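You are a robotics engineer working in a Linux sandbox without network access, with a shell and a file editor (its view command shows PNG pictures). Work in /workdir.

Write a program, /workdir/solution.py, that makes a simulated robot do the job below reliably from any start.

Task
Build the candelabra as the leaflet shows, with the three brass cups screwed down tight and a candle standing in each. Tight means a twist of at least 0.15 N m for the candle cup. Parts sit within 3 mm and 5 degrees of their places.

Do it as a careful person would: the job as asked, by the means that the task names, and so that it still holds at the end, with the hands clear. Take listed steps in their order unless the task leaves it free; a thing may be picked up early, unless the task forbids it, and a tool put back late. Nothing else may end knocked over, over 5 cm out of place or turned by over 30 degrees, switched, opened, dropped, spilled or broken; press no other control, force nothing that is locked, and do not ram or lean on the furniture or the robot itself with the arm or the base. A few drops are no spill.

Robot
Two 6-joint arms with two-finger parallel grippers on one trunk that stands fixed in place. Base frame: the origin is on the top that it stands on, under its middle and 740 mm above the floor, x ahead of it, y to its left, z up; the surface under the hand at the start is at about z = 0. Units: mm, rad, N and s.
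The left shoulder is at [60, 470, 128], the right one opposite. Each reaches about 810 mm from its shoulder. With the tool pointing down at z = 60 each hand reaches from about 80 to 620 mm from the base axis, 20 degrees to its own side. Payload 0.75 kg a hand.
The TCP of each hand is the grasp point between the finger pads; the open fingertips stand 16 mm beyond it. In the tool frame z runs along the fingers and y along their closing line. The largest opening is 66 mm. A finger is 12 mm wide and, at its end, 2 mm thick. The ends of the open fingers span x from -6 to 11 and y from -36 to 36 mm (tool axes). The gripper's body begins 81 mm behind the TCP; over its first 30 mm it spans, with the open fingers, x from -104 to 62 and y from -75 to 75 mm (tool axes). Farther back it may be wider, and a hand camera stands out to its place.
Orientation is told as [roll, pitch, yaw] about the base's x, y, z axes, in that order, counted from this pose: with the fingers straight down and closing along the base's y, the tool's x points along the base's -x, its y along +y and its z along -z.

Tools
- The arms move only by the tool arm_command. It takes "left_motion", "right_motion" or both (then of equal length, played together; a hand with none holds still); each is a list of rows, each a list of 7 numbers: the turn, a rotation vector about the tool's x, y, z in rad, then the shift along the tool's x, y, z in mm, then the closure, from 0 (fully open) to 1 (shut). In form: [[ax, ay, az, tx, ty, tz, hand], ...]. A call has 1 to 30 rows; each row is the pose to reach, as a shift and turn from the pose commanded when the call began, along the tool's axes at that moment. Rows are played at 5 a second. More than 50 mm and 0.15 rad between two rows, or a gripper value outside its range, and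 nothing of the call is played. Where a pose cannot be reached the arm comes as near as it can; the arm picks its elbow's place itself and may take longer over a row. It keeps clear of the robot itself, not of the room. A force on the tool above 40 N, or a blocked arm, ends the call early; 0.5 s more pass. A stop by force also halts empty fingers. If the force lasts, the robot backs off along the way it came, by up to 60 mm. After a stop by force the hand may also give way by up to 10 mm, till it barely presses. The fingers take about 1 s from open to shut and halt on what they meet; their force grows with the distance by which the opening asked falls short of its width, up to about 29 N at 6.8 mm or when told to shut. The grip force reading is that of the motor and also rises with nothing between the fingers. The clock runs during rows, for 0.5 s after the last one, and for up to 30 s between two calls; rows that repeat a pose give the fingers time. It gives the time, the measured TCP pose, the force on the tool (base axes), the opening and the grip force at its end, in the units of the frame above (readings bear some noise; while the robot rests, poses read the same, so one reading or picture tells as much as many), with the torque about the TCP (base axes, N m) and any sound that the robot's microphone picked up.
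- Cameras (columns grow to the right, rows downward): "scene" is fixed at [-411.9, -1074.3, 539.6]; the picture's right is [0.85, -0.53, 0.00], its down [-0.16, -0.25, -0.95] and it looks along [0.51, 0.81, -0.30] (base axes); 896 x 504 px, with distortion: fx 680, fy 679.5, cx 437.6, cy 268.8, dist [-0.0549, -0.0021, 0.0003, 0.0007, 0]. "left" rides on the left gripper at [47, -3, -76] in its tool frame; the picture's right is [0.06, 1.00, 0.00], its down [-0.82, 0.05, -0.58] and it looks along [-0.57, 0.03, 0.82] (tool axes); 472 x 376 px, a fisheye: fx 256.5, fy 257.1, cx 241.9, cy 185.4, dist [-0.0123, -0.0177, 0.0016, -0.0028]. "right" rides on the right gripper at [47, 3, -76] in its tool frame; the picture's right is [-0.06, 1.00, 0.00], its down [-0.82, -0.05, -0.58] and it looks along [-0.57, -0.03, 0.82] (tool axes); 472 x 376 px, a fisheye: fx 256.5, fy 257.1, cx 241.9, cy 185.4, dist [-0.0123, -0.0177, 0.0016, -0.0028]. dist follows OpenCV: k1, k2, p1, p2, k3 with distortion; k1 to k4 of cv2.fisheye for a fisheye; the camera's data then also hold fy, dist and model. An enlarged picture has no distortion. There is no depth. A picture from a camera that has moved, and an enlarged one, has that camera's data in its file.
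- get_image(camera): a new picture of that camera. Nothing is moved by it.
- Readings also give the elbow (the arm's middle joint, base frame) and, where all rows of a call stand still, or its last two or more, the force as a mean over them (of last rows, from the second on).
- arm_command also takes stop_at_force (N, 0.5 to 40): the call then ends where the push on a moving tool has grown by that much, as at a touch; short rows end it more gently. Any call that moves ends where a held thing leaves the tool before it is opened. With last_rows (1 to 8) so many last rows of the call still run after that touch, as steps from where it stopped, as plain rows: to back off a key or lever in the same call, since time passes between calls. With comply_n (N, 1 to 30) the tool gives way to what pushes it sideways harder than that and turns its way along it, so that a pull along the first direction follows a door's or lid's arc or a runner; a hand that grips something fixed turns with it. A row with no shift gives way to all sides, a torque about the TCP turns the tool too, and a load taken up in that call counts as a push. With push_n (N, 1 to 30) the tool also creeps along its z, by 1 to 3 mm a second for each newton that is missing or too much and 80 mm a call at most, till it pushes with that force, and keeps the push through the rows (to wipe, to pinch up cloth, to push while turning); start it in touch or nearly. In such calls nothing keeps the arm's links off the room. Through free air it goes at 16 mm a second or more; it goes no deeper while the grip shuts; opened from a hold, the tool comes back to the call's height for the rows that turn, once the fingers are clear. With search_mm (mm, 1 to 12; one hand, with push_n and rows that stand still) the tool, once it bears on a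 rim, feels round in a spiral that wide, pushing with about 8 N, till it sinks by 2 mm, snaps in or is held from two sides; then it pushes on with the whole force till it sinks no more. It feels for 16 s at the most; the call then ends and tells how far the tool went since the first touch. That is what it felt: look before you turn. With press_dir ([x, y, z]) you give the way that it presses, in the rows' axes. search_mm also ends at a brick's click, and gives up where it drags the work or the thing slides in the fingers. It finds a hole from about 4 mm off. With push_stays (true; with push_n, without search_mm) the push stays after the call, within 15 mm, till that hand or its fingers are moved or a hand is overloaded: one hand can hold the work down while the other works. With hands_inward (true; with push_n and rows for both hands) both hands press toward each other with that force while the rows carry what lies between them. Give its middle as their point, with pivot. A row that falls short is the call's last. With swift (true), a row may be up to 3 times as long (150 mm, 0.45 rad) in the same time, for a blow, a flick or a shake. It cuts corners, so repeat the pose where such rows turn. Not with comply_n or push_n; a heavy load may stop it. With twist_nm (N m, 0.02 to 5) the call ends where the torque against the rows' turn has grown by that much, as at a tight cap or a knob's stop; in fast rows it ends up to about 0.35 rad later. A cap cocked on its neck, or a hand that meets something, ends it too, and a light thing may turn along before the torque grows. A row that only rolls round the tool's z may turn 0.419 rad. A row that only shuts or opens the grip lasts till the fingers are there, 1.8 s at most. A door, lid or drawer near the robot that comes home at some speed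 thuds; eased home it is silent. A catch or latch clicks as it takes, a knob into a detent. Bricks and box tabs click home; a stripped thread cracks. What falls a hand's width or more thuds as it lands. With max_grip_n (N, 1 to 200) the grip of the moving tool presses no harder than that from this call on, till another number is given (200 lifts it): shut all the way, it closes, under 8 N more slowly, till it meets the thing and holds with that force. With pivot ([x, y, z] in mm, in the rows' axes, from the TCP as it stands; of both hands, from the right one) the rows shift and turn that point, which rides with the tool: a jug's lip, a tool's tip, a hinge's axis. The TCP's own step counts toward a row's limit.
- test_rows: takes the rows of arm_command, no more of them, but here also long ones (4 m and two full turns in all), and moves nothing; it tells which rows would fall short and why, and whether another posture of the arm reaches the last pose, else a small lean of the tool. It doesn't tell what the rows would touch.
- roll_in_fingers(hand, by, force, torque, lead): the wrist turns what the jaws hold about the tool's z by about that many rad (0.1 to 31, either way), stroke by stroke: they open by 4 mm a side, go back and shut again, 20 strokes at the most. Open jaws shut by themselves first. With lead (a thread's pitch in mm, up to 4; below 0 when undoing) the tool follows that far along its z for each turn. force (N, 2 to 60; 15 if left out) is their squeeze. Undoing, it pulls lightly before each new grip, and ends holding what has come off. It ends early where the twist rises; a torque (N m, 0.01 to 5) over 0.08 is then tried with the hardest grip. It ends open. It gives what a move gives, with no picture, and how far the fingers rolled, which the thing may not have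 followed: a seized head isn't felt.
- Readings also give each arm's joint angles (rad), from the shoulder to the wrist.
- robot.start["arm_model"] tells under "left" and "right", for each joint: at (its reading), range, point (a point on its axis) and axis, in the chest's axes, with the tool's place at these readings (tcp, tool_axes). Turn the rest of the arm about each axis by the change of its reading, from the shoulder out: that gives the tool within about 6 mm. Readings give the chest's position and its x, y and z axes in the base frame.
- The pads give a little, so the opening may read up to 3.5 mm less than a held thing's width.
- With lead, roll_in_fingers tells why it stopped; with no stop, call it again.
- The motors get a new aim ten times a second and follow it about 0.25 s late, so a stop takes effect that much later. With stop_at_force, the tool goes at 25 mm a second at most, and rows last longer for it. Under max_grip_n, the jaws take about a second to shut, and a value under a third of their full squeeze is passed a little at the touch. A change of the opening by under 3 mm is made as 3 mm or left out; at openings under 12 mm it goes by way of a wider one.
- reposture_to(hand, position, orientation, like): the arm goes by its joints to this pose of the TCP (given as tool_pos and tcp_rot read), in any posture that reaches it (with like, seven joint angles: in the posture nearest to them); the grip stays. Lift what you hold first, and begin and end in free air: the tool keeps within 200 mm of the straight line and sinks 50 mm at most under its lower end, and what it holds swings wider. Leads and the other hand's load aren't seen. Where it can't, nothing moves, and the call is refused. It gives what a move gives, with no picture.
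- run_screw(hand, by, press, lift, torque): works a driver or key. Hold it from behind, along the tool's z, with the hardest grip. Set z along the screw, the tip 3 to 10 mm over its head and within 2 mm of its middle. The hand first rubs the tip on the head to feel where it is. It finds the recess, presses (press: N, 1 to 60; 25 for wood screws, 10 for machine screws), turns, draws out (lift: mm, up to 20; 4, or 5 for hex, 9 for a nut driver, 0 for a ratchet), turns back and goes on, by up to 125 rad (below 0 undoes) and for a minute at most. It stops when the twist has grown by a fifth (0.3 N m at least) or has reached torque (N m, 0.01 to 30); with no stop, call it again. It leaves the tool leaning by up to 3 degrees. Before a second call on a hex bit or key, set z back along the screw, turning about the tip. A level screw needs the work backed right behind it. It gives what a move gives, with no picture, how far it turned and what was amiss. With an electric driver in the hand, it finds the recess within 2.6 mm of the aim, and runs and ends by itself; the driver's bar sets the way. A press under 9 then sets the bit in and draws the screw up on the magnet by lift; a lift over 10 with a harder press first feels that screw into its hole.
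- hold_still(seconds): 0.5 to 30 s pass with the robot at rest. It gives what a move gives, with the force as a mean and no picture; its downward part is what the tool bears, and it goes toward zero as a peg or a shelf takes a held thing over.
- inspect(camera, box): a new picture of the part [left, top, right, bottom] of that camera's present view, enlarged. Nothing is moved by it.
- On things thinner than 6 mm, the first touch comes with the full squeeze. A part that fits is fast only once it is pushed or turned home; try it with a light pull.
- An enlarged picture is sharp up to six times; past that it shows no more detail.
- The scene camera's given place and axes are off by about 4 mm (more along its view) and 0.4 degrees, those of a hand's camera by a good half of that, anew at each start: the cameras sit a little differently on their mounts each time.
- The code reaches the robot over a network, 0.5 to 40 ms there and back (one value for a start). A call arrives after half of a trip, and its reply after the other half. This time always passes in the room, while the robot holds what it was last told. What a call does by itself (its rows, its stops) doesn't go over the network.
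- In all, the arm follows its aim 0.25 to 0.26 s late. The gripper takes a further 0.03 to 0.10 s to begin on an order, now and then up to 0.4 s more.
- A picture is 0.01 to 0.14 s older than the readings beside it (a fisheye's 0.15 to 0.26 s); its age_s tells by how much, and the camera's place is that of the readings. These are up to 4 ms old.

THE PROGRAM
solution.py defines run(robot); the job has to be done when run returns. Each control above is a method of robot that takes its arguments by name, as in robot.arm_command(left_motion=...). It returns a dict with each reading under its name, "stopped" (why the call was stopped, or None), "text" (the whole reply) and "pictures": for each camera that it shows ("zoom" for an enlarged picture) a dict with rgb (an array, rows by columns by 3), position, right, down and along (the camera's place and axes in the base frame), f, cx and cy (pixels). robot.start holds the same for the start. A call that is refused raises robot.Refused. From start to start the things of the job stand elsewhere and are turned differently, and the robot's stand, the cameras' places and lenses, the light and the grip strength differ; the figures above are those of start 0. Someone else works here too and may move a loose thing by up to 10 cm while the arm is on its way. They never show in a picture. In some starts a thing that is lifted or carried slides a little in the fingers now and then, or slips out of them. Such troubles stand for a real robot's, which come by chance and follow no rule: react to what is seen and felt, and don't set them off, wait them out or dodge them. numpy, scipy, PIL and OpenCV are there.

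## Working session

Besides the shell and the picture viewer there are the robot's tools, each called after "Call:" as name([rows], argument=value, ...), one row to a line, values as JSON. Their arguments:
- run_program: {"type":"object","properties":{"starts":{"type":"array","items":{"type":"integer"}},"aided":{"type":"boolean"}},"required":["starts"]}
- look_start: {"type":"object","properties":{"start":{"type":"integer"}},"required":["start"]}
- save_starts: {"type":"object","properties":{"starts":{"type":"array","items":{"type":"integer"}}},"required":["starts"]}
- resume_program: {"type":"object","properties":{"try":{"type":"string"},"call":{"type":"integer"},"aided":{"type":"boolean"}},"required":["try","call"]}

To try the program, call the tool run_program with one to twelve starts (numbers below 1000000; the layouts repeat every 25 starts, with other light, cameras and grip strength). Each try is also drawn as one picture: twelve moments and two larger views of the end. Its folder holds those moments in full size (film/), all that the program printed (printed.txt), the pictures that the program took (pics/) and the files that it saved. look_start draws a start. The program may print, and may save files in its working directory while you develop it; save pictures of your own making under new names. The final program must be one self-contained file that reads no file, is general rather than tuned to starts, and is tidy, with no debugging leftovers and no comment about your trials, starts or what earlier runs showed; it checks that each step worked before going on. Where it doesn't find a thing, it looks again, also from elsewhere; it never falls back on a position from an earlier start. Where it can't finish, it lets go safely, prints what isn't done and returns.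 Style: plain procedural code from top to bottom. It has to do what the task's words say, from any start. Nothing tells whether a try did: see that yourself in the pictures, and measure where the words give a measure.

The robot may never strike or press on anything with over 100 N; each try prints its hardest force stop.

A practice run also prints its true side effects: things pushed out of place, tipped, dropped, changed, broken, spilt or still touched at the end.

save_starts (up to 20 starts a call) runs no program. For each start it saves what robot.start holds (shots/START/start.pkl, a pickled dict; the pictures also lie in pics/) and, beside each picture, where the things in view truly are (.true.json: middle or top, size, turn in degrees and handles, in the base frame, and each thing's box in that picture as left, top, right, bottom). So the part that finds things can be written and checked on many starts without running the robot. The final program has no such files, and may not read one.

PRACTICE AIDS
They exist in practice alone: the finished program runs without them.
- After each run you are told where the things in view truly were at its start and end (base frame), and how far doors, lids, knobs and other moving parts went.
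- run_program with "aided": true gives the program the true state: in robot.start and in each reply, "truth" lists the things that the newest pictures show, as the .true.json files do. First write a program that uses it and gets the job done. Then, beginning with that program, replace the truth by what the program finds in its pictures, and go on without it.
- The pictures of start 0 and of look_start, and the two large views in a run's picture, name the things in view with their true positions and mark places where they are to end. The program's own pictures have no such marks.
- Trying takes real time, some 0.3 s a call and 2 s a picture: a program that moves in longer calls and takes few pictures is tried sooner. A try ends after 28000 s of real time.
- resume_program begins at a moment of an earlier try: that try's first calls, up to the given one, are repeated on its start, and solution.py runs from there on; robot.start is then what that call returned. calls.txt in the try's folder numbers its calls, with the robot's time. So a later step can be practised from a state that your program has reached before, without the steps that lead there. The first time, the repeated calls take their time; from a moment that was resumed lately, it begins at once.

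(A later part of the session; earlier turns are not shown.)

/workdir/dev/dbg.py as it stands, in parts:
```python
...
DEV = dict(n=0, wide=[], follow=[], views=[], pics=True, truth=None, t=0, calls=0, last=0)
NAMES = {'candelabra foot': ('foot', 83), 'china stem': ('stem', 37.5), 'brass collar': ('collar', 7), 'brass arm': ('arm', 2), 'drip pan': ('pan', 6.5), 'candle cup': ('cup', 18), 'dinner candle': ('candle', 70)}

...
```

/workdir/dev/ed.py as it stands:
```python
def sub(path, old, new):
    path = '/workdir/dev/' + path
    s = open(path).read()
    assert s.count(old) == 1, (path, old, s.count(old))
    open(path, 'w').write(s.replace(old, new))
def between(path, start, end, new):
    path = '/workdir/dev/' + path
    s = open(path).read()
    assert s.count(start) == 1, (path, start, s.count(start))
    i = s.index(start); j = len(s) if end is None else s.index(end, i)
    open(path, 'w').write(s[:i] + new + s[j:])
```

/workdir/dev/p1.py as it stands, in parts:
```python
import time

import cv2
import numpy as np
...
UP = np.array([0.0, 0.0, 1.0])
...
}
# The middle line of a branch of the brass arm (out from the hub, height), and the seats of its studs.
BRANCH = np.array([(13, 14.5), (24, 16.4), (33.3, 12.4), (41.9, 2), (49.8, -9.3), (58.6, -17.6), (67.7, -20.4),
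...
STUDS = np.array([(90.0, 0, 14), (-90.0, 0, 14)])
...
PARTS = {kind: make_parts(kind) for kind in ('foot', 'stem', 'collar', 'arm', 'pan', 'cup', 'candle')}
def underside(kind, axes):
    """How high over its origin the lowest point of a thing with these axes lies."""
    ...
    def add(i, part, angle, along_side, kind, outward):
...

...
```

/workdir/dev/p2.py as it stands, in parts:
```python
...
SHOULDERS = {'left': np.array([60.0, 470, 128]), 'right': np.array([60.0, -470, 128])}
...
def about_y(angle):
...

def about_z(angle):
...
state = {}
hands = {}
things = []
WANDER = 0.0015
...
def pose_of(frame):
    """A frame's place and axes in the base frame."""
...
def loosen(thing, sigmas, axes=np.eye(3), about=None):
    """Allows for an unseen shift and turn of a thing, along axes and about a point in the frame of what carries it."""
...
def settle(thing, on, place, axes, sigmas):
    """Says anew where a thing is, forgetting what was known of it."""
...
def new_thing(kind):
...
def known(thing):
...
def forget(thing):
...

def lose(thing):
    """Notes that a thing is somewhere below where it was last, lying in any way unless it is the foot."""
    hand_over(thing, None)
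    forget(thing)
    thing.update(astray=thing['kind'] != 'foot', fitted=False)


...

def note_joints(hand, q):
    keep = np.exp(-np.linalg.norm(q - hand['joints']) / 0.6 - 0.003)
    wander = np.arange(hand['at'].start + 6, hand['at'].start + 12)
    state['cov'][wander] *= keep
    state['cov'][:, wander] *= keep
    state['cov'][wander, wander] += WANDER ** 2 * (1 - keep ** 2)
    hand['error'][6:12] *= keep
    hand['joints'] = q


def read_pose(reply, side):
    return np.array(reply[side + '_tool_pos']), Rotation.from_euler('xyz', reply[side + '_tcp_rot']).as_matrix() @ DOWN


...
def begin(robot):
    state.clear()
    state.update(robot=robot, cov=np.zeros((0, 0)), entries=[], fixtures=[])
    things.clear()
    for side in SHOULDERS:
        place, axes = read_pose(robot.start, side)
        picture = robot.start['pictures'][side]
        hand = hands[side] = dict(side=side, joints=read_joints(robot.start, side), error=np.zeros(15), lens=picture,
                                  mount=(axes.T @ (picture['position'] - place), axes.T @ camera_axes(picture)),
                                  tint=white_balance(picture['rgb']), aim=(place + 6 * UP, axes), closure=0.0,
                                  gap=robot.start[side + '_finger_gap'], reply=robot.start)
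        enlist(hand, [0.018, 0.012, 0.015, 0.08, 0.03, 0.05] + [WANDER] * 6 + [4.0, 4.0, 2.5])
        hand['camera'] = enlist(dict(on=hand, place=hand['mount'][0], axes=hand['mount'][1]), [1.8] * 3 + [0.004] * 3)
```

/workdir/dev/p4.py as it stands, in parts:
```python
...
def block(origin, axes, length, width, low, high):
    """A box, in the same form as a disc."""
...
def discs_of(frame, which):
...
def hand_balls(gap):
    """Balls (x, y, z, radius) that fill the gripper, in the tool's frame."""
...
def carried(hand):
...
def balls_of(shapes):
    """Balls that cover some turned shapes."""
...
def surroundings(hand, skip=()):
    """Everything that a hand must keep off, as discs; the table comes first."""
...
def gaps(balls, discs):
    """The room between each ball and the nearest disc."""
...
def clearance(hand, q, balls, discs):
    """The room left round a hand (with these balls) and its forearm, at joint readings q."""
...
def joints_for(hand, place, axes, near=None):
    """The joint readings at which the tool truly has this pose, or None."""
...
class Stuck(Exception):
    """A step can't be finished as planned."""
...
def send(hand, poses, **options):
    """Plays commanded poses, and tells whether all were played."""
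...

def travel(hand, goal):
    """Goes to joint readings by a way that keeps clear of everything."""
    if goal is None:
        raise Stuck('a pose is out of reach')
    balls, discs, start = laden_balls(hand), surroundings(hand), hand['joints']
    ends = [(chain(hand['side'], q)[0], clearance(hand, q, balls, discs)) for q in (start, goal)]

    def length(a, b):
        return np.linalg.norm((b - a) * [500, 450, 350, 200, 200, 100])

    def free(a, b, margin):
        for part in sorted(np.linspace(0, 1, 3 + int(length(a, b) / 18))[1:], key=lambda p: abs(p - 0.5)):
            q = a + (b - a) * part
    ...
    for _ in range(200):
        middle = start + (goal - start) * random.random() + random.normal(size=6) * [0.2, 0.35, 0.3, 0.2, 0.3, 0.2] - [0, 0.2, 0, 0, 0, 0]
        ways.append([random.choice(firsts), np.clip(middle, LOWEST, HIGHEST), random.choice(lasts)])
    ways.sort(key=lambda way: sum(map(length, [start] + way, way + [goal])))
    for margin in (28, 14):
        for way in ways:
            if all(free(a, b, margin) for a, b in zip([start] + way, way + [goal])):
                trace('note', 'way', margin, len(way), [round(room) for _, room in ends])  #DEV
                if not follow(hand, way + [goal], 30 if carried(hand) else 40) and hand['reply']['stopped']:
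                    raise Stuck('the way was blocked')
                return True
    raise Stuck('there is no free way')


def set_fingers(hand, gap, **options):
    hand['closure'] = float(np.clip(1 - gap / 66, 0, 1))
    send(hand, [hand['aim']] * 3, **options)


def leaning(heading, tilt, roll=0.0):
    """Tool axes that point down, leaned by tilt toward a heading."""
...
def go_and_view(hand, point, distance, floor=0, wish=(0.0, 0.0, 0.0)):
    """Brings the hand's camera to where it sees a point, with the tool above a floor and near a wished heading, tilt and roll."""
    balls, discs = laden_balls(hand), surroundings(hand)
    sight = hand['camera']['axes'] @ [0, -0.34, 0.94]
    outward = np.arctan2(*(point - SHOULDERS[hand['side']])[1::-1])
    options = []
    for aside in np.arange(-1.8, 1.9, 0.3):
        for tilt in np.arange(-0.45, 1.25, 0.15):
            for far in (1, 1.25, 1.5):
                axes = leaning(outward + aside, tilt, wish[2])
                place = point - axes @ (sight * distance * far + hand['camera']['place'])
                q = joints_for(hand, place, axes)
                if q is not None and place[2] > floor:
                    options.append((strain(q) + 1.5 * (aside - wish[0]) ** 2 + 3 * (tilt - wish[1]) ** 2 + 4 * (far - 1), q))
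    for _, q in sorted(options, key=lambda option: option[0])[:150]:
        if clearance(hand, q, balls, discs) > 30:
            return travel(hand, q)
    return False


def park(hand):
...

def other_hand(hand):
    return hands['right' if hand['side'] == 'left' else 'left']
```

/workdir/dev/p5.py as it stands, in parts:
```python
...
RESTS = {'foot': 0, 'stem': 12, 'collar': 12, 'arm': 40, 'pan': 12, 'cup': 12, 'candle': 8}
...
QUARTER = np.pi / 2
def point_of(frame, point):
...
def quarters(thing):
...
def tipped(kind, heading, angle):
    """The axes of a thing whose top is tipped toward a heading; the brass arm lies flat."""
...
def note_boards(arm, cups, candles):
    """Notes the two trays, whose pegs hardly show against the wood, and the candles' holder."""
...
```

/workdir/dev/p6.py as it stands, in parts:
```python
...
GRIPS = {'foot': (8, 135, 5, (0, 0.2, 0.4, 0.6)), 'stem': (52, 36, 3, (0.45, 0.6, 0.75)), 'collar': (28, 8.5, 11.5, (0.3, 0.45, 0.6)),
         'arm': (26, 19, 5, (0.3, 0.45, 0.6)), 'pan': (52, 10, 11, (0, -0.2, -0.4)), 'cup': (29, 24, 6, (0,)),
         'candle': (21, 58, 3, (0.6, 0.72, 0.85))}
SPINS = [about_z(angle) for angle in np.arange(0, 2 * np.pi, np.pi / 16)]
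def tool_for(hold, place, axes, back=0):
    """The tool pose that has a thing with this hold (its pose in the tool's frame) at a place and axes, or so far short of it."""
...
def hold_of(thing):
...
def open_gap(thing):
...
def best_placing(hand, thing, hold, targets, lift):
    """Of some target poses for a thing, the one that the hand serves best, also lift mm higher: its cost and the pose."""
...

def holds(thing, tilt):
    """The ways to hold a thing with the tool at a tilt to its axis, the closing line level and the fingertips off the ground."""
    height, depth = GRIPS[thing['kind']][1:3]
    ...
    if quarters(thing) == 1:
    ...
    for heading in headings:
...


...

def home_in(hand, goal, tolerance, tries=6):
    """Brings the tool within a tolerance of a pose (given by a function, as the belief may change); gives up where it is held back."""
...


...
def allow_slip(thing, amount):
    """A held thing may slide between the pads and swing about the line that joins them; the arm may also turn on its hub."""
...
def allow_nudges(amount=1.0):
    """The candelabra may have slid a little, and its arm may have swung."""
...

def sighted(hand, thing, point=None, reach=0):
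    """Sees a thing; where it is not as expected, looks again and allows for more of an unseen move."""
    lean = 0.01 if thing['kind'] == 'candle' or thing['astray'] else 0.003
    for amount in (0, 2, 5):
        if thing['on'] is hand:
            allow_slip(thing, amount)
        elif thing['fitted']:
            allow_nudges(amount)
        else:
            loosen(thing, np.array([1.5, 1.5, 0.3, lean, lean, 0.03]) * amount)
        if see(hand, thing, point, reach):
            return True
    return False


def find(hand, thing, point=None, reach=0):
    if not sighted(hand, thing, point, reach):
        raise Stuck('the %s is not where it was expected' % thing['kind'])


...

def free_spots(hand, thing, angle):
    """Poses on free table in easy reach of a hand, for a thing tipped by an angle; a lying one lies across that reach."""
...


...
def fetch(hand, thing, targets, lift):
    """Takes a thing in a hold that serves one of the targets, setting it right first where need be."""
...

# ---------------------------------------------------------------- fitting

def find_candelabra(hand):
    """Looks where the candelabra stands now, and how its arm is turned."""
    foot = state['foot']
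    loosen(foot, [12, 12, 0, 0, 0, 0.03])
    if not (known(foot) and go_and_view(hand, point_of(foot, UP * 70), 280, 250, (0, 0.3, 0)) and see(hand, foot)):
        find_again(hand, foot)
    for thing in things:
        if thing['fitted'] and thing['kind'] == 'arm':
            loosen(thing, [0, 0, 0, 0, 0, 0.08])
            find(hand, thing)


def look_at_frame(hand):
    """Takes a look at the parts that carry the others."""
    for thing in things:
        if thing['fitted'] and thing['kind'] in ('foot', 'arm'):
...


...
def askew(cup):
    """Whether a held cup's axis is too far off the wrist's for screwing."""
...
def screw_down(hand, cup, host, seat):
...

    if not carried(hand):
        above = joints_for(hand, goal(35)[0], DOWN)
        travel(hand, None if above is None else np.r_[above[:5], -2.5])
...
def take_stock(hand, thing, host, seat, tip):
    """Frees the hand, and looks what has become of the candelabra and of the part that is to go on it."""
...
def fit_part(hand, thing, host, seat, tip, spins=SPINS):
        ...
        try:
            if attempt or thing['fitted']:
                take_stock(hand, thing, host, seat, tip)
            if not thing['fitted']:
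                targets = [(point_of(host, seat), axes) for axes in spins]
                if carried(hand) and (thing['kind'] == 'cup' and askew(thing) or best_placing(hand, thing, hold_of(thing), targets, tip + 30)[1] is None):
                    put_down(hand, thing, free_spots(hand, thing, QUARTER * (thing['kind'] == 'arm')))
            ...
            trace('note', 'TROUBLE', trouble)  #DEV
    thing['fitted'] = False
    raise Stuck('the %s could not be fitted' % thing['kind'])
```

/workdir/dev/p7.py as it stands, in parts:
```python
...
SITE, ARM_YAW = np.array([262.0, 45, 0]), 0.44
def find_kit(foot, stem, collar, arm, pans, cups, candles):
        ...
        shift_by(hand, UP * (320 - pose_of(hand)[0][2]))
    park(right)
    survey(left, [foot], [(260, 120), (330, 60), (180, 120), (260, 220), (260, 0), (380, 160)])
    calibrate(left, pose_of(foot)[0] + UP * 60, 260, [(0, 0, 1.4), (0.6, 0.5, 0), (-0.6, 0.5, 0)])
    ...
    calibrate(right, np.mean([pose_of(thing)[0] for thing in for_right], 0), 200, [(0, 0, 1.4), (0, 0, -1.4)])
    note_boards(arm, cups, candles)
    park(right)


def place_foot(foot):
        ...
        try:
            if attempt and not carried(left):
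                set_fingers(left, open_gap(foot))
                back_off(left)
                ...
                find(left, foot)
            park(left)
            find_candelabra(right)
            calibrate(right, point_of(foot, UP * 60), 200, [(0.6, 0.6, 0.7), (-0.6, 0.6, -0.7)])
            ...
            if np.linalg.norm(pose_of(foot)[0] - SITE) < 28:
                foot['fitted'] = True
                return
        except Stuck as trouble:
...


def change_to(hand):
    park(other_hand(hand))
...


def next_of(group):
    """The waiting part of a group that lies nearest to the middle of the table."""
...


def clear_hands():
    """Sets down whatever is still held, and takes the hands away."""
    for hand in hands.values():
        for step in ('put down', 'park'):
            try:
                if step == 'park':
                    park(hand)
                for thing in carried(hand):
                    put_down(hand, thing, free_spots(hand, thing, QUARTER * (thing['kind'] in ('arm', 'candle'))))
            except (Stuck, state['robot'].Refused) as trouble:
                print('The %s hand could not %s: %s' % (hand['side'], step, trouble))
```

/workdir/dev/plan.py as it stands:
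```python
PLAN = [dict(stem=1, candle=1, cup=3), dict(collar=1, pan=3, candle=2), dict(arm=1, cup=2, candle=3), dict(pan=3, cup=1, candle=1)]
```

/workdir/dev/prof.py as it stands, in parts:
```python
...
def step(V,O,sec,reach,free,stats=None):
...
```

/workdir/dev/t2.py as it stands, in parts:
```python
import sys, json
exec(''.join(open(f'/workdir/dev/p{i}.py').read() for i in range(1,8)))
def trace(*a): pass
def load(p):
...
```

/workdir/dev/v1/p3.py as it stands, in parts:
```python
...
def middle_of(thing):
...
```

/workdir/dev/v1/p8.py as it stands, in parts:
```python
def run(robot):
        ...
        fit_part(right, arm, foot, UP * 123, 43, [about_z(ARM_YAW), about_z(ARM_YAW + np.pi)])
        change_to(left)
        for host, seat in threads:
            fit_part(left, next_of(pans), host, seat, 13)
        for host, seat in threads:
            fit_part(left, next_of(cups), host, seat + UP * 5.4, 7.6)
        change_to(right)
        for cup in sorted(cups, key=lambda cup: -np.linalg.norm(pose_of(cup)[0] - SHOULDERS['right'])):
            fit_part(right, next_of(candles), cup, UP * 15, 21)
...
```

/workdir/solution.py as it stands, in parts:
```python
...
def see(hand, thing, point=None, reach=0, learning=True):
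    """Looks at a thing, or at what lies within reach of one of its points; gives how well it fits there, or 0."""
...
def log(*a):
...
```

```bash
cd /workdir; cat > /tmp/e3.py <<'E'
import sys; sys.path.insert(0,'/workdir/dev')
from ed import *
sub('p2.py', "    thing.update(astray=thing['kind'] != 'foot', fitted=False)\n", "    thing['astray'] = thing['kind'] != 'foot'\n")
sub('p6.py', "                return\n        lose(thing)", "                return\n        thing['fitted'] = False\n        lose(thing)")
between('p6.py', "def holds(", "def home_in", '''def holds(thing, tilt, height):
    """The ways to hold a thing at a height, with the tool at a tilt to its axis and the fingertips off the ground; each with a cost."""
    axes, headings, depth = pose_of(thing)[1], np.arange(0, 2 * np.pi, np.pi / 12), GRIPS[thing['kind']][2]
    if quarters(thing) == 1:
        headings = np.arctan2(-axes[2, 1], -axes[2, 0]) + np.pi * (tilt < 0) + np.array([0, -0.25, 0.25])
        height, depth = (28, 13) if thing['kind'] == 'arm' else (height, depth)
    for heading in headings:
        grip = leaning(heading, tilt).T
        up = grip @ axes[2]
        beyond = 6 * abs(up[0]) - (16 - depth) * up[2]
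        raised = max(0, 1.4 + beyond + open_gap(thing) / 2 * abs(up[1]) + underside(thing['kind'], axes) - height * axes[2, 2])
        if beyond - raised > 1:
            yield 0.3 * raised + 6 * abs(up[1]), (UP * depth - grip @ UP * height - up * [raised, 0, raised], grip)


def plan_grip(hand, thing, tilts, targets, lift):
    """The hold with which the hand can both take a thing and bring it to one of the targets, or None."""
    kind, discs = thing['kind'], surroundings(hand)
    balls = np.r_[hand_balls(open_gap(thing)), hand_balls(GRIPS[kind][0] + 4)]
    above_tips = hand_balls(open_gap(thing))
    above_tips = above_tips[above_tips[:, 2] < -5]
    best = np.inf, None
    for shift in (0, 15, 32, 50) if kind == 'candle' and thing['astray'] else (0,):
        for tilt in tilts:
            placing = None
            for cost, hold in holds(thing, tilt, GRIPS[kind][1] + shift):
                postures = [joints_for(hand, *tool_for(hold, *pose_of(thing), back)) for back in (0, 25, 60)]
                cost += max(map(strain, postures)) + 15 * max(0, -tilt) * (quarters(thing) == 0) + shift / 10
                if cost >= best[0] or min(clearance(hand, q, balls, discs) for q in postures) < -1.5:
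                    continue
                room = min(clearance(hand, q, above_tips, discs) for q in postures)
                if placing is None or kind == 'arm' or quarters(thing) == 1:
                    placing = best_placing(hand, thing, hold, targets, lift)[0]
                if room > 2 and cost + 15 / room + placing < best[0]:
                    best = cost + 15 / room + placing, hold
    trace('note', f'grip {thing["kind"]} q{quarters(thing)} cost {best[0]:.1f}', best[1] and np.degrees(np.arccos(-best[1][1][2, 2])))  #DEV
    return best[1]


''')
E
python3 /tmp/e3.py
cat > dev/mc.py <<'E'
import sys, pickle, glob, json, types, collections
exec(''.join(open(f'/workdir/dev/p{i}.py').read() for i in range(1,8)))
np.set_printoptions(precision=1, suppress=True)
LOGS=[]
def trace(w,*a): LOGS.append(a)
NAMES = {'candelabra foot': ('foot', 83), 'china stem': ('stem', 37.5), 'brass collar': ('collar', 7), 'brass arm': ('arm', 2), 'drip pan': ('pan', 6.5), 'candle cup': ('cup', 18), 'dinner candle': ('candle', 70)}
NAT=dict(stem=np.radians(85),collar=QUARTER,arm=QUARTER,cup=np.radians(70),candle=QUARTER,pan=0)
def setup(s):
    begin(types.SimpleNamespace(start=pickle.load(open(f'/workdir/shots/{s}/start.pkl','rb'))))
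    seen={}
    for f in glob.glob(f'/workdir/shots/{s}/pics/*.true.json'):
        d=json.load(open(f))
        for t in (d if isinstance(d,list) else d.get('things',d)): seen[(t['name'],str(t.get('centre')))]=t
    K=collections.defaultdict(list)
    for t in seen.values():
        if t['name'] in NAMES:
            k,h=NAMES[t['name']]; o=new_thing(k); things.append(o); K[k].append(o)
            settle(o,None,np.array(t['centre'])*[1,1,0]+UP*RESTS[k],about_z(np.radians(t['yaw'])),[1]*3+[.001]*3)
        if t['name']=='leaflet' and 150<t['centre'][1]<560: L=t
    if [len(K[k]) for k in RESTS]!=[1,1,1,1,3,3,3]: return None
    note_boards(K['arm'][0],K['cup'],K['candle'])
    a=np.radians(L['yaw']); u=np.array([np.cos(a),np.sin(a)]); n=np.array([-u[1],u[0]]); c=np.array(L['centre'][:2])-96*n; slope=u[0]/u[1]
    front, face = np.array([c[0]+slope*(410-c[1])-10, 410, 0]), about_z(-np.arctan(slope)) @ about_y(0.33)
    state['fixtures'].append((None, block(front + 40 * face[:, 0], face, 80, 570 * np.hypot(1, slope), -30, 285)))
    for h in hands.values(): park(h)
    return K
def travel(hand,goal):
    hand['joints']=goal; return True
def take(hand, thing, tilts, targets, lift):
    hold = plan_grip(hand, thing, tilts, targets, lift)
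    if hold is None: return False
    STEPS.append(hand['side'][0]+str(quarters(thing)))
    thing.update(on=hand,place=hold[0],axes=hold[1]); return True
def put_down(hand, thing, targets):
    pose = best_placing(hand, thing, hold_of(thing), targets, 25)[1]
    mid=pose[0]+pose[1]@middle_of(thing); z=pose[1][:,2]; c=round(np.arccos(np.clip(z[2],-1,1))/QUARTER)
    axes=tipped(thing['kind'],np.arctan2(z[1],z[0]),NAT[thing['kind']]) if c==1 else pose[1]
    thing.update(on=None,axes=axes,place=(mid-axes@middle_of(thing))*[1,1,0]-UP*underside(thing['kind'],axes))
def find_again(hand,thing): things.append(thing)
rng=np.random.default_rng(int(sys.argv[1])); res=collections.defaultdict(list); N=int(sys.argv[2]); kinds=sys.argv[3:]
t0=time.time()
for it in range(N):
    K=None
    while K is None: s=rng.integers(25); K=setup(s)
    foot=K['foot'][0]; arm=K['arm'][0]; foot['place']=SITE+rng.normal(size=3)*[5,5,0]; foot['axes']=np.eye(3); foot['fitted']=True
    seats=[(foot,UP*153),(arm,STUDS[0]),(arm,STUDS[1])]
    jobs=[('right','stem',foot,UP*34,132),('right','collar',foot,UP*109,57),('right','arm',foot,UP*123,43)]+[('left','pan',h,p,13) for h,p in seats]+[('left','cup',h,p+UP*5.4,7.6) for h,p in seats]+[('right','candle',k,UP*15,21) for k in range(3)]
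    pick=rng.choice([i for i,j in enumerate(jobs) if not kinds or j[1] in kinds])
    for i,(side,kind,host,seat,tip) in enumerate(jobs):
        if kind=='candle': host=sorted(K['cup'],key=lambda c:-np.linalg.norm(pose_of(c)[0]-SHOULDERS['right']))[host]
        thing=next_of(K[kind])
        if i==pick: break
        thing.update(on=host,place=seat,axes=about_z(ARM_YAW) if kind=='arm' else np.eye(3),fitted=True)
    hand=hands[side]; start=thing['place'].copy(); lose(thing); discs=surroundings(hand)[1:]; balls=balls_of(PARTS[kind])
    while True:
        mid=start+(point_of(host,seat)-start)*rng.uniform(0,1)**2+rng.normal(size=3)*50; mid[2]=0
        r=rng.random(); angle=(np.pi if r<.2 else 0) if kind=='pan' else 0 if r<.2 and kind in('stem','cup','collar') else np.pi if r<.3 and kind=='cup' else NAT[kind]
        axes=tipped(kind,rng.uniform(0,6.28),angle); ok=False
        for z in (0,12.2):
            place=mid-axes@middle_of(thing)*[1,1,0]+UP*(z-underside(kind,axes))
            if gaps(np.c_[balls[:,:3]@axes.T+place,balls[:,3]],discs).min()>-2 and (z==0 or gaps(np.array([[*mid[:2],8,0]]),discs)[0]<0): ok=True; break
        if ok: break
    thing.update(place=place,axes=axes); things.append(thing); STEPS=[]; LOGS.clear()
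    try:
        fetch(hand,thing,[(point_of(host,seat),a) for a in ([about_z(ARM_YAW),about_z(ARM_YAW+np.pi)] if kind=='arm' else SPINS)],tip+30); good=True
    except Stuck as e:
        good=False; print('FAIL layout',s,kind,pick,'mid',mid[:2],'from',start[:2],'z',z,'axis',axes[:,2],STEPS,e,'now',point_of(thing,middle_of(thing)),flush=True)
    res[kind].append((good,len(STEPS)))
for k,v in res.items(): print(k,sum(g for g,_ in v),'/',len(v),'grips',np.mean([n for g,n in v if g]).round(2))
print(round(time.time()-t0),'s')
E
(OMP_NUM_THREADS=1 timeout 550 python3 dev/mc.py 1 100 > /tmp/mc1.txt 2>&1 &  OMP_NUM_THREADS=1 timeout 550 python3 dev/mc.py 2 100 > /tmp/mc2.txt 2>&1; wait); cat /tmp/mc1.txt /tmp/mc2.txt
```

```text
FAIL layout 7 cup 6 mid [275.4 243.2] from [332. 265.] z 12.2 axis [0.9 0.2 0.3] ['l1', 'l0', 'l0', 'l0'] the cup does not come to lie right now [390.  80.  18.]
FAIL layout 17 cup 6 mid [227.3 115.7] from [282. 315.] z 0 axis [-0.9 -0.1  0.3] [] there is no room to grip the cup now [227.3 115.7  14.7]
FAIL layout 6 cup 8 mid [305.8 177.9] from [332. 435.] z 0 axis [ 0.7 -0.6  0.3] ['l1', 'l1', 'l0', 'l0'] the cup does not come to lie right now [390.  80.  18.]
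FAIL layout 7 cup 7 mid [383.2 199.9] from [332. 350.] z 0 axis [-0.5 -0.8  0.3] ['l1', 'l1', 'l0', 'l0'] the cup does not come to lie right now [390. 110.  18.]
FAIL layout 9 cup 6 mid [305.5 201.3] from [332. 265.] z 0 axis [ 0.9 -0.3  0.3] ['l1', 'l1', 'l0', 'l0'] the cup does not come to lie right now [390.  80.  18.]
FAIL layout 7 cup 6 mid [251.3 170.1] from [332. 265.] z 0 axis [-0.9 -0.2  0.3] ['l1', 'l0', 'l0', 'l0'] the cup does not come to lie right now [390.  80.  18.]
FAIL layout 5 pan 5 mid [78.2 -2.5] from [198. 485.] z 0 axis [0. 0. 1.] [] there is no room to grip the pan now [78.2 -2.5  6.5]
FAIL layout 10 cup 7 mid [303.8 143.2] from [332. 350.] z 0 axis [-0.3 -0.9  0.3] ['l1', 'l1', 'l0', 'l0'] the cup does not come to lie right now [390. 110.  18.]
FAIL layout 11 arm 2 mid [ 254.9 -219.7] from [ 270. -260.] z 12.2 axis [ 1.  -0.2  0. ] [] there is no room to grip the arm now [ 254.9 -219.7   25.2]
FAIL layout 15 cup 8 mid [267.  241.9] from [332. 435.] z 12.2 axis [-0.3 -0.9  0.3] ['l1', 'l0', 'l0', 'l0'] the cup does not come to lie right now [390. 110.  18.]
FAIL layout 4 arm 2 mid [322.5  -2.2] from [ 270. -260.] z 0 axis [-0.3  1.   0. ] [] there is no room to grip the arm now [322.5  -2.2  13. ]
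FAIL layout 3 cup 7 mid [355.1 303.7] from [332. 350.] z 12.2 axis [ 0.9 -0.4  0.3] ['l1', 'l0', 'l0', 'l0'] the cup does not come to lie right now [390. 110.  18.]
FAIL layout 7 cup 6 mid [196.5   4.7] from [332. 265.] z 0 axis [-0.3 -0.9  0.3] [] there is no room to grip the cup now [196.5   4.7  14.7]
FAIL layout 16 stem 0 mid [175.3  32.4] from [ 195. -200.] z 0 axis [ 0.2 -1.   0.1] [] there is no room to grip the stem now [175.3  32.4  26.1]
FAIL layout 19 cup 7 mid [287.6 455.4] from [282. 400.] z 12.2 axis [-0.9 -0.3  0.3] [] there is no room to grip the cup now [287.6 455.4  26.9]
FAIL layout 14 cup 6 mid [364.8 140.2] from [332. 315.] z 0 axis [0. 0. 1.] ['l0', 'l0', 'l0', 'l0'] the cup does not come to lie right now [390. 110.  18.]
FAIL layout 15 collar 1 mid [398.3 -25.7] from [ 267. -390.] z 0 axis [0.8 0.6 0. ] ['r1', 'r1', 'r1', 'r1'] the collar does not come to lie right now [130.  50.  14.]
FAIL layout 18 cup 8 mid [345.7 409.7] from [332. 435.] z 12.2 axis [-0.   0.9  0.3] ['l1', 'l0', 'l0', 'l0'] the cup does not come to lie right now [390. 110.  18.]
FAIL layout 10 cup 8 mid [188.2 315.4] from [332. 435.] z 0 axis [ 0.5 -0.8  0.3] ['l1', 'l0', 'l0', 'l0'] the cup does not come to lie right now [390. 110.  18.]
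cup 8 / 22 grips 2.0
collar 2 / 3 grips 1.0
candle 31 / 31 grips 1.19
pan 24 / 25 grips 1.5
arm 10 / 12 grips 1.6
stem 6 / 7 grips 1.0
86 s
FAIL layout 7 cup 6 mid [234.2 129.4] from [332. 265.] z 0 axis [ 0. -0. -1.] ['l2', 'l1', 'l1', 'l0'] the cup does not come to lie right now [390.  80.  18.]
FAIL layout 13 cup 8 mid [176.4 112.9] from [332. 435.] z 0 axis [0.2 0.9 0.3] ['l1', 'l0', 'l0', 'l0'] the cup does not come to lie right now [390. 110.  18.]
FAIL layout 21 cup 8 mid [368.5 439.8] from [332. 435.] z 12.2 axis [0.5 0.8 0.3] ['l1', 'l0', 'l0', 'l0'] the cup does not come to lie right now [390.  80.  18.]
FAIL layout 10 cup 7 mid [408.7 372.8] from [332. 350.] z 0 axis [ 0.9 -0.3  0.3] ['l1', 'l0', 'l0', 'l0'] the cup does not come to lie right now [390.  80.  18.]
FAIL layout 21 cup 7 mid [333.  296.2] from [332. 350.] z 12.2 axis [-0.9  0.3  0.3] ['l1', 'l0', 'l0', 'l0'] the cup does not come to lie right now [390.  80.  18.]
FAIL layout 6 cup 8 mid [217.7 246.5] from [332. 435.] z 12.2 axis [ 0.2 -0.9  0.3] ['l1', 'l0', 'l0', 'l0'] the cup does not come to lie right now [390.  80.  18.]
FAIL layout 6 cup 7 mid [398.2 271.1] from [332. 350.] z 0 axis [0.7 0.6 0.3] ['l1', 'l0', 'l0', 'l0'] the cup does not come to lie right now [390. 110.  18.]
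FAIL layout 22 cup 7 mid [307.  324.4] from [332. 350.] z 12.2 axis [-0.6 -0.7  0.3] ['l1', 'l0', 'l0', 'l0'] the cup does not come to lie right now [390.  80.  18.]
FAIL layout 22 cup 8 mid [365.  463.1] from [332. 435.] z 12.2 axis [ 0.9 -0.2  0.3] ['l1', 'l1', 'l0', 'l0'] the cup does not come to lie right now [390. 110.  18.]
FAIL layout 6 cup 7 mid [348.2 264.6] from [332. 350.] z 12.2 axis [-0.4 -0.8  0.3] ['l1', 'l0', 'l0', 'l0'] the cup does not come to lie right now [390. 110.  18.]
FAIL layout 22 cup 8 mid [202.2 188.2] from [332. 435.] z 0 axis [ 0. -0. -1.] ['l2', 'l1', 'l1', 'l0'] the cup does not come to lie right now [390.  80.  18.]
FAIL layout 11 collar 1 mid [ 309.3 -113. ] from [ 225. -277.] z 0 axis [ 0.5 -0.9  0. ] ['r1', 'r1', 'r1', 'r1'] the collar does not come to lie right now [130.  50.  14.]
FAIL layout 6 cup 8 mid [304.9 135.7] from [332. 435.] z 0 axis [-0.7 -0.6  0.3] ['l1', 'l1', 'l0', 'l0'] the cup does not come to lie right now [390. 110.  18.]
FAIL layout 15 cup 8 mid [227.8 358.3] from [332. 435.] z 12.2 axis [0.3 0.9 0.3] ['l1', 'l1', 'l0', 'l0'] the cup does not come to lie right now [390. 110.  18.]
pan 25 / 25 grips 1.44
cup 11 / 24 grips 2.0
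collar 7 / 8 grips 1.71
stem 9 / 9 grips 1.11
candle 29 / 29 grips 1.28
arm 5 / 5 grips 1.2
94 s
```

```bash
cd /workdir; cat > /tmp/e4.py <<'E'
import sys; sys.path.insert(0,'/workdir/dev')
from ed import *
between('p6.py', "def plan_grip(", "def home_in", '''def grips(hand, thing, tilts, discs):
    """The holds in which the hand can take a thing where it is, with their costs, cheapest first."""
    kind, opened = thing['kind'], hand_balls(open_gap(thing))
    balls, above_tips, found = np.r_[opened, hand_balls(GRIPS[kind][0] + 4)], opened[opened[:, 2] < -5], []
    for shift in (0, 15, 32, 50) if kind == 'candle' and thing['astray'] else (0,):
        for tilt in tilts:
            for cost, hold in holds(thing, tilt, GRIPS[kind][1] + shift):
                postures = [joints_for(hand, *tool_for(hold, *pose_of(thing), back)) for back in (0, 25, 60)]
                cost += max(map(strain, postures)) + 15 * max(0, -tilt) * (quarters(thing) == 0) + shift / 10
                if cost < np.inf and all(clearance(hand, q, balls, discs) > -1.5 for q in postures):
                    room = min(clearance(hand, q, above_tips, discs) for q in postures)
                    found += [(cost + 15 / room, hold)] if room > 2 else []
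    return sorted(found, key=lambda grip: grip[0])


def plan_grip(hand, thing, tilts, targets, lift):
    """The hold with which the hand can both take a thing and bring it to one of the targets, or None."""
    best, placings = (np.inf, None), {}
    for cost, hold in grips(hand, thing, tilts, surroundings(hand)):
        if cost >= best[0]:
            break
        alike = tuple(np.round(np.r_[hold[0], 50 * (hold[1].ravel() if thing['kind'] == 'arm' else hold[1][:, 2])]))
        if alike not in placings:
            placings[alike] = best_placing(hand, thing, hold, targets, lift)[0]
        if cost + placings[alike] < best[0]:
            best = cost + placings[alike], hold
    trace('note', f'grip {thing["kind"]} q{quarters(thing)} cost {best[0]:.1f}', best[1] and np.degrees(np.arccos(-best[1][1][2, 2])))  #DEV
    return best[1]


''')
between('p6.py', "def free_spots(", "# ---------------------------------------------------------------- fitting", '''def fitting_tilts(thing):
    """The tool's tilts to a thing's axis in which it can go straight from where it is to its seat."""
    return (GRIPS[thing['kind']][3], () if thing['kind'] in ('pan', 'cup') else (0.7, 0.85, 1.0), ())[quarters(thing)]


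def righting_tilts(thing):
    """The tilts in which a thing can be given a quarter turn toward upright."""
    return quarters(thing) * QUARTER - np.array([0.6, 0.7, 0.8])


def free_spots(hand, thing, angle):
    """Poses on free table, for a thing tipped by an angle, from which the hand can well take it for its next step."""
    kind, lying = thing['kind'], 1 < angle < 2
    balls, discs, spots, rated = balls_of(PARTS[kind]), surroundings(hand, [thing]), [], []
    for spot in (np.array([x, y, 0]) for x in range(110, 421, 30) for y in range(-200, 251, 30)):
        outward = (spot - SHOULDERS[hand['side']])[:2]
        for aside in () if np.linalg.norm(outward) > 540 else (-2.2, -1.7, -1.2, 1.2, 1.7, 2.2) if lying else (0,):
            axes = tipped(kind, np.arctan2(*outward[::-1]) + aside, angle)
            place = spot - axes @ middle_of(thing) * [1, 1, 0] - UP * underside(kind, axes)
            spots.append((gaps(np.c_[balls[:, :3] @ axes.T + place, balls[:, 3]], discs[1:]).min(), place, axes))
    spots = [spot for spot in spots if spot[0] > 10]
    for room, place, axes in spots[::len(spots) // 120 + 1]:
        there = dict(thing, on=None, place=place, axes=axes, astray=False)
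        ways = grips(hand, there, fitting_tilts(there) or righting_tilts(there), np.r_[discs, discs_of(None, [there])])
        rated += [(ways[0][0] + 60 / room, place, axes)] if ways else []
    rated.sort(key=lambda spot: spot[0])
    return [(place, axes @ spin) for _, place, axes in rated[:25 if lying else 10] for spin in ([np.eye(3)] if lying else SPINS[::2])]


def set_right(hand, thing):
    """Gives a thing that can't be taken as it lies a quarter turn toward upright, or else a better place."""
    count = quarters(thing)
    ways = [(righting_tilts(thing), (count - 1) * (QUARTER - 0.15))] if count and thing['kind'] != 'arm' else []
    tilts = count * QUARTER + np.array([0, 0.35, -0.35, 0.7, -0.7])
    ways.append((np.r_[tilts, -tilts] if count == 1 else tilts, count * QUARTER))
    ways = [(tilts, free_spots(hand, thing, angle)) for tilts, angle in ways]
    for helper in (hand, other_hand(hand)):
        if helper is not hand:
            park(hand)
        for tilts, targets in ways:
            if take(helper, thing, tilts, targets, 25):
                put_down(helper, thing, targets)
                lose(thing)
                if helper is not hand:
                    park(helper)
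                return find_again(hand, thing)
    raise Stuck('there is no room to grip the %s' % thing['kind'])


def fetch(hand, thing, targets, lift):
    """Takes a thing in a hold that serves one of the targets, setting it right first where need be."""
    for _ in range(5):
        if take(hand, thing, fitting_tilts(thing), targets, lift):
            return
        set_right(hand, thing)
    raise Stuck('the %s does not come to lie right' % thing['kind'])


''')
E
python3 /tmp/e4.py; (OMP_NUM_THREADS=1 timeout 550 python3 dev/mc.py 1 100 > /tmp/mc1.txt 2>&1 &  OMP_NUM_THREADS=1 timeout 550 python3 dev/mc.py 2 70 cup arm collar stem > /tmp/mc2.txt 2>&1; wait); cat /tmp/mc1.txt /tmp/mc2.txt
```

```text
FAIL layout 17 cup 6 mid [227.3 115.7] from [282. 315.] z 0 axis [-0.9 -0.1  0.3] [] there is no room to grip the cup now [227.3 115.7  14.7]
FAIL layout 5 pan 5 mid [78.2 -2.5] from [198. 485.] z 0 axis [0. 0. 1.] [] there is no room to grip the pan now [78.2 -2.5  6.5]
FAIL layout 4 arm 2 mid [322.5  -2.2] from [ 270. -260.] z 0 axis [-0.3  1.   0. ] [] there is no room to grip the arm now [322.5  -2.2  13. ]
FAIL layout 7 cup 6 mid [196.5   4.7] from [332. 265.] z 0 axis [-0.3 -0.9  0.3] [] there is no room to grip the cup now [196.5   4.7  14.7]
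FAIL layout 16 stem 0 mid [175.3  32.4] from [ 195. -200.] z 0 axis [ 0.2 -1.   0.1] [] there is no room to grip the stem now [175.3  32.4  26.1]
FAIL layout 19 cup 7 mid [287.6 455.4] from [282. 400.] z 12.2 axis [-0.9 -0.3  0.3] [] there is no room to grip the cup now [287.6 455.4  26.9]
cup 19 / 22 grips 2.26
collar 3 / 3 grips 1.33
candle 31 / 31 grips 1.19
pan 24 / 25 grips 1.46
arm 11 / 12 grips 1.64
stem 6 / 7 grips 1.0
443 s
FAIL layout 20 collar 1 mid [ 294.6 -192.1] from [ 225. -299.] z 12.2 axis [-0.6 -0.8  0. ] [] there is no room to grip the collar now [ 294.6 -192.1   26.2]
FAIL layout 3 arm 2 mid [278.7 -31. ] from [ 320. -310.] z 0 axis [0.2 1.  0. ] [] there is no room to grip the arm now [278.7 -31.   13. ]
FAIL layout 13 arm 2 mid [ 286.1 -307.4] from [ 320. -310.] z 12.2 axis [ 0.7 -0.8  0. ] [] there is no room to grip the arm now [ 286.1 -307.4   25.2]
FAIL layout 5 collar 1 mid [ 281.1 -224.9] from [ 193. -282.] z 12.2 axis [ 0.6 -0.8  0. ] [] there is no room to grip the collar now [ 281.1 -224.9   26.2]
FAIL layout 5 cup 6 mid [338.8  61.6] from [282. 315.] z 0 axis [0. 0. 1.] [] there is no room to grip the cup now [338.8  61.6  18. ]
collar 5 / 7 grips 1.4
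cup 34 / 35 grips 2.06
stem 19 / 19 grips 1.05
arm 7 / 9 grips 1.43
330 s
```

```bash
cd /workdir; cat > /tmp/e5.py <<'E'
import sys; sys.path.insert(0,'/workdir/dev')
from ed import *
sub('p6.py', "np.array([0, -0.25, 0.25])", "np.array([0, -0.25, 0.25, -0.5, 0.5])")
sub('p6.py', "([np.eye(3)] if lying else SPINS[::2])]", "SPINS[::16 if lying else 2]]")
sub('p6.py', "return [(place, axes @ spin) for _, place, axes in rated[:25 if lying else 10] for spin in SPINS[::16 if lying else 2]]", "return [(place, axes @ spin) for _, place, axes in rated[:25 if lying else 10] for spin in SPINS[::16 if lying else 2]]")
between('p6.py', "def set_right(", "def fetch(", '''def stand_by(hand):
    """Has a hand set down what it holds, and takes it out of the way."""
    for thing in carried(hand):
        set_aside(hand, thing)
    park(hand)


def change_to(hand):
    if state['working'] is not hand:
        stand_by(other_hand(hand))
        state['working'] = hand


def set_aside(hand, thing):
    """Puts a held thing on free table in any way that its hold allows."""
    angles = {'foot': (0,), 'arm': (QUARTER, QUARTER - 0.4), 'candle': (QUARTER, QUARTER - 0.4)}.get(thing['kind'], (0, QUARTER, 0.5))
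    for angle in angles:
        targets = free_spots(hand, thing, angle)
        if best_placing(hand, thing, hold_of(thing), targets, 25)[1] is not None:
            break
    put_down(hand, thing, targets)
    lose(thing)


def set_right(hand, thing):
    """Gives a thing that can't be taken as it lies a quarter turn toward upright, or else a better place."""
    count = quarters(thing)
    ways = [(righting_tilts(thing), (count - 1) * (QUARTER - 0.15))] if count and thing['kind'] != 'arm' else []
    ways.append((count * QUARTER + np.array([0, 0.35, -0.35, 0.7, -0.7]), count * QUARTER))
    ways = [(np.r_[tilts, -tilts] if count == 1 else tilts, free_spots(hand, thing, angle)) for tilts, angle in ways]
    for helper in (hand, other_hand(hand)):
        change_to(helper)
        for tilts, targets in ways:
            if take(helper, thing, tilts, targets, 25):
                put_down(helper, thing, targets)
                lose(thing)
                change_to(hand)
                return find_again(hand, thing)
    raise Stuck('there is no room to grip the %s' % thing['kind'])


''')
sub('p2.py', "entries=[], fixtures=[])", "entries=[], fixtures=[], working=None)")
between('p6.py', "def sighted(", "def find(", '''def sighted(hand, thing, point=None, reach=0):
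    """Sees a thing; where it is not as expected, looks again and allows for more of an unseen move."""
    lean = 0.01 if thing['kind'] == 'candle' or thing['astray'] else 0.003
    for amount in (0, 2, 5, 11):
        doubt_posture(hand, 0.0005 * amount)
        if thing['on'] is hand:
            allow_slip(thing, amount)
        elif amount > 5:
            break
        elif thing['fitted']:
            allow_nudges(amount)
        else:
            loosen(thing, np.array([1.5, 1.5, 0.3, lean, lean, 0.03]) * amount)
        if see(hand, thing, point, reach):
            return True
    return False


''')
sub('p6.py', "        doubt_posture(hand, 0.0005 * amount)\n        if thing['on'] is hand:\n            allow_slip(thing, amount)\n        elif amount > 5:\n            break\n        elif",
  "        doubt_posture(hand, 0.0005 * amount * (thing['on'] is not hand))\n        if thing['on'] is hand:\n            allow_slip(thing, amount)\n        elif")
sub('p6.py', "for amount in (0, 2, 5, 11):", "for amount in (0, 2, 5, 11)[:3 + (thing['on'] is hand)]:")
between('p2.py', "def note_joints", "def read_pose", '''def wandering(hand):
    return np.arange(hand['at'].start + 6, hand['at'].start + 12)


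def doubt_posture(hand, sigma):
    state['cov'][wandering(hand), wandering(hand)] += sigma ** 2


def note_joints(hand, q):
    keep = np.exp(-np.linalg.norm(q - hand['joints']) / 0.6 - 0.003)
    state['cov'][wandering(hand)] *= keep
    state['cov'][:, wandering(hand)] *= keep
    doubt_posture(hand, WANDER * np.sqrt(1 - keep ** 2))
    hand['error'][6:12] *= keep
    hand['joints'] = q


''')
between('p6.py', "def find_candelabra", "def look_at_frame", '''def find_candelabra(hand):
    """Looks where the candelabra stands now and how its arm is turned; where that isn't clear, also from other sides."""
    foot, arms = state['foot'], [thing for thing in things if thing['fitted'] and thing['kind'] == 'arm']
    for aside, swing in ((0, 0.08), (0.5, 0.25), (-0.5, 0.5)):
        loosen(foot, [12, 12, 0, 0, 0, 0.03])
        if not (known(foot) and go_and_view(hand, point_of(foot, UP * 70), 280, 250, (aside, 0.3, 0)) and see(hand, foot)):
            find_again(hand, foot)
        for arm in arms:
            loosen(arm, np.array([3, 3, 4, 0.04, 0.04, 1]) * swing)
        if all(sighted(hand, arm) for arm in arms):
            return
    raise Stuck('the arm of the candelabra is not where it was')


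''')
sub('p6.py', '''            if attempt or thing['fitted']:
                take_stock(hand, thing, host, seat, tip)
''', '''            fresh = state['working'] is not hand
            change_to(hand)
            if attempt or thing['fitted']:
                take_stock(hand, thing, host, seat, tip)
            elif fresh:
                find_candelabra(hand)
''')
between('p6.py', "                if carried(hand) and (thing['kind'] == 'cup' and askew", "                if not carried(hand):\n                    fetch", '''                if carried(hand) and (not sighted(hand, thing) or thing['kind'] == 'cup' and askew(thing)
                                      or best_placing(hand, thing, hold_of(thing), targets, tip + 30)[1] is None):
                    set_aside(hand, thing)
                    find_again(hand, thing)
''')
between('p7.py', "def change_to", "def next_of", "")
between('p7.py', "def clear_hands", None, '''def clear_hands():
    """Sets down whatever is still held, and takes the hands away."""
    for hand in sorted(hands.values(), key=lambda hand: hand is not state['working']):
        for _ in range(3):
            try:
                stand_by(hand)
                break
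            except (Stuck, state['robot'].Refused) as trouble:
                print('Setback:', trouble)
''')
sub('p7.py', "                foot['fitted'] = True\n", "                foot['fitted'], state['working'] = True, right\n")
sub('p7.py', "            if attempt and not carried(left):\n", "            change_to(left)\n            if attempt and not carried(left):\n")
sub('p7.py', "                park(right)\n                find_again", "                find_again")
sub('p7.py', "            park(left)\n            find_cand", "            change_to(right)\n            find_cand")
sub('p7.py', "foot['fitted'], state['working'] = True, right", "foot['fitted'] = True")
sub('p7.py', "    note_boards(arm, cups, candles)\n    park(right)\n", "    note_boards(arm, cups, candles)\n")
for f in ('p8.py','x1.py'):
    sub(f, "        change_to(left)\n", ""); sub(f, "        change_to(right)\n", "")
# travel split
sub('p4.py', '''def travel(hand, goal):
    """Goes to joint readings by a way that keeps clear of everything."""
    if goal is None:
        raise Stuck('a pose is out of reach')
''', '''def way_to(hand, goal):
    """A way to joint readings that keeps clear of everything, or None."""
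''')
between('p4.py', "                if not follow(hand, way + [goal], 30", "def set_fingers", '''                return way + [goal]
    return None


def travel(hand, goals):
    """Goes to the first of some joint readings to which there is a free way, and tells whether there was one."""
    way = next((way for goal in goals if goal is not None and (way := way_to(hand, goal))), None)
    if way and not follow(hand, way, 30 if carried(hand) else 40) and hand['reply']['stopped']:
        raise Stuck('the way was blocked')
    return way is not None


def go_to(hand, goal):
    if not travel(hand, [goal]):
        raise Stuck('there is no free way')


''')
between('p4.py', "    for _, q in sorted(options, key=lambda option: option[0])[:150]:", "def other_hand", '''    best = (q for _, q in sorted(options, key=lambda option: option[0])[:150] if clearance(hand, q, balls, discs) > 30)
    return travel(hand, islice(best, 4))


def park(hand):
    side = np.sign(SHOULDERS[hand['side']][1])
    go_to(hand, joints_for(hand, np.array([270, 400 * side, 330]), leaning(-0.3 * side, 0.2)))


''')
sub('p1.py', "import time\n", "import time\nfrom itertools import islice\n")
s=open('/workdir/dev/p6.py').read().replace('travel(hand,','go_to(hand,'); open('/workdir/dev/p6.py','w').write(s)
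sub('mc.py', "def travel(hand,goal):", "def go_to(hand,goal):")
sub('mc.py', "hand=hands[side];", "hand=state['working']=hands[side];")
E
python3 /tmp/e5.py
cat > dev/drop.py <<'E'


import os
START = int(os.getcwd().split('start')[-1])
RNG = np.random.default_rng(START)
DROPPED = set()
_follow, _fit = follow, fit_part


def follow(hand, path, pace, touching=False, **options):
    load = carried(hand)
    if load and load[0]['kind'] in PLAN and load[0]['at'].start not in DROPPED and (pace == 30 or pace == 8 and RNG.random() < 0.3):
        DROPPED.add(load[0]['at'].start)
        if RNG.random() < PLAN[load[0]['kind']]:
            qs = np.array([hand['joints']] + list(path))
            s = np.r_[0, np.cumsum(np.linalg.norm(np.diff(qs[:, :3], axis=0), axis=1) + 1e-6)]
            at = (RNG.uniform(0.6, 1) if pace == 8 else 0.85 * RNG.random() ** 2.5) * s[-1]
            _follow(hand, [q for q, k in zip(qs[1:], s[1:]) if k < at] + [np.array([np.interp(at, s, c) for c in qs.T])], pace)
            log('DROP', load[0]['kind'], pose_of(load[0])[0])
            print('DROP', load[0]['kind'], pose_of(load[0])[0].round())
            lose(load[0])
            set_fingers(hand, 66)
            send(hand, [hand['aim']] * 8)
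            raise Stuck('-')
    return _follow(hand, path, pace, touching, **options)


def fit_part(hand, thing, host, *a):
    try:
        if host is not None and host['fitted']:
            _fit(hand, thing, host, *a)
    except Stuck as trouble:
        if thing['kind'] in ('stem', 'collar', 'arm'):
            raise
        log('GAVE UP', trouble)
        print('GAVE UP', trouble)
        clear_hands()
        thing['place'] = thing['place'] + [0, 1e4, 0]
        forget(thing)
E
echo -e "\nPLAN = dict(foot=.5, stem=1, collar=1, arm=1, pan=.6, cup=.7, candle=.7)" > dev/plan.py; bash dev/build.sh x1 plan drop; grep -n "travel(" solution.py | cut -c1-120
```

```text
955:def travel(hand, goals):
964:    if not travel(hand, [goal]):
993:    return travel(hand, islice(best, 4))
```

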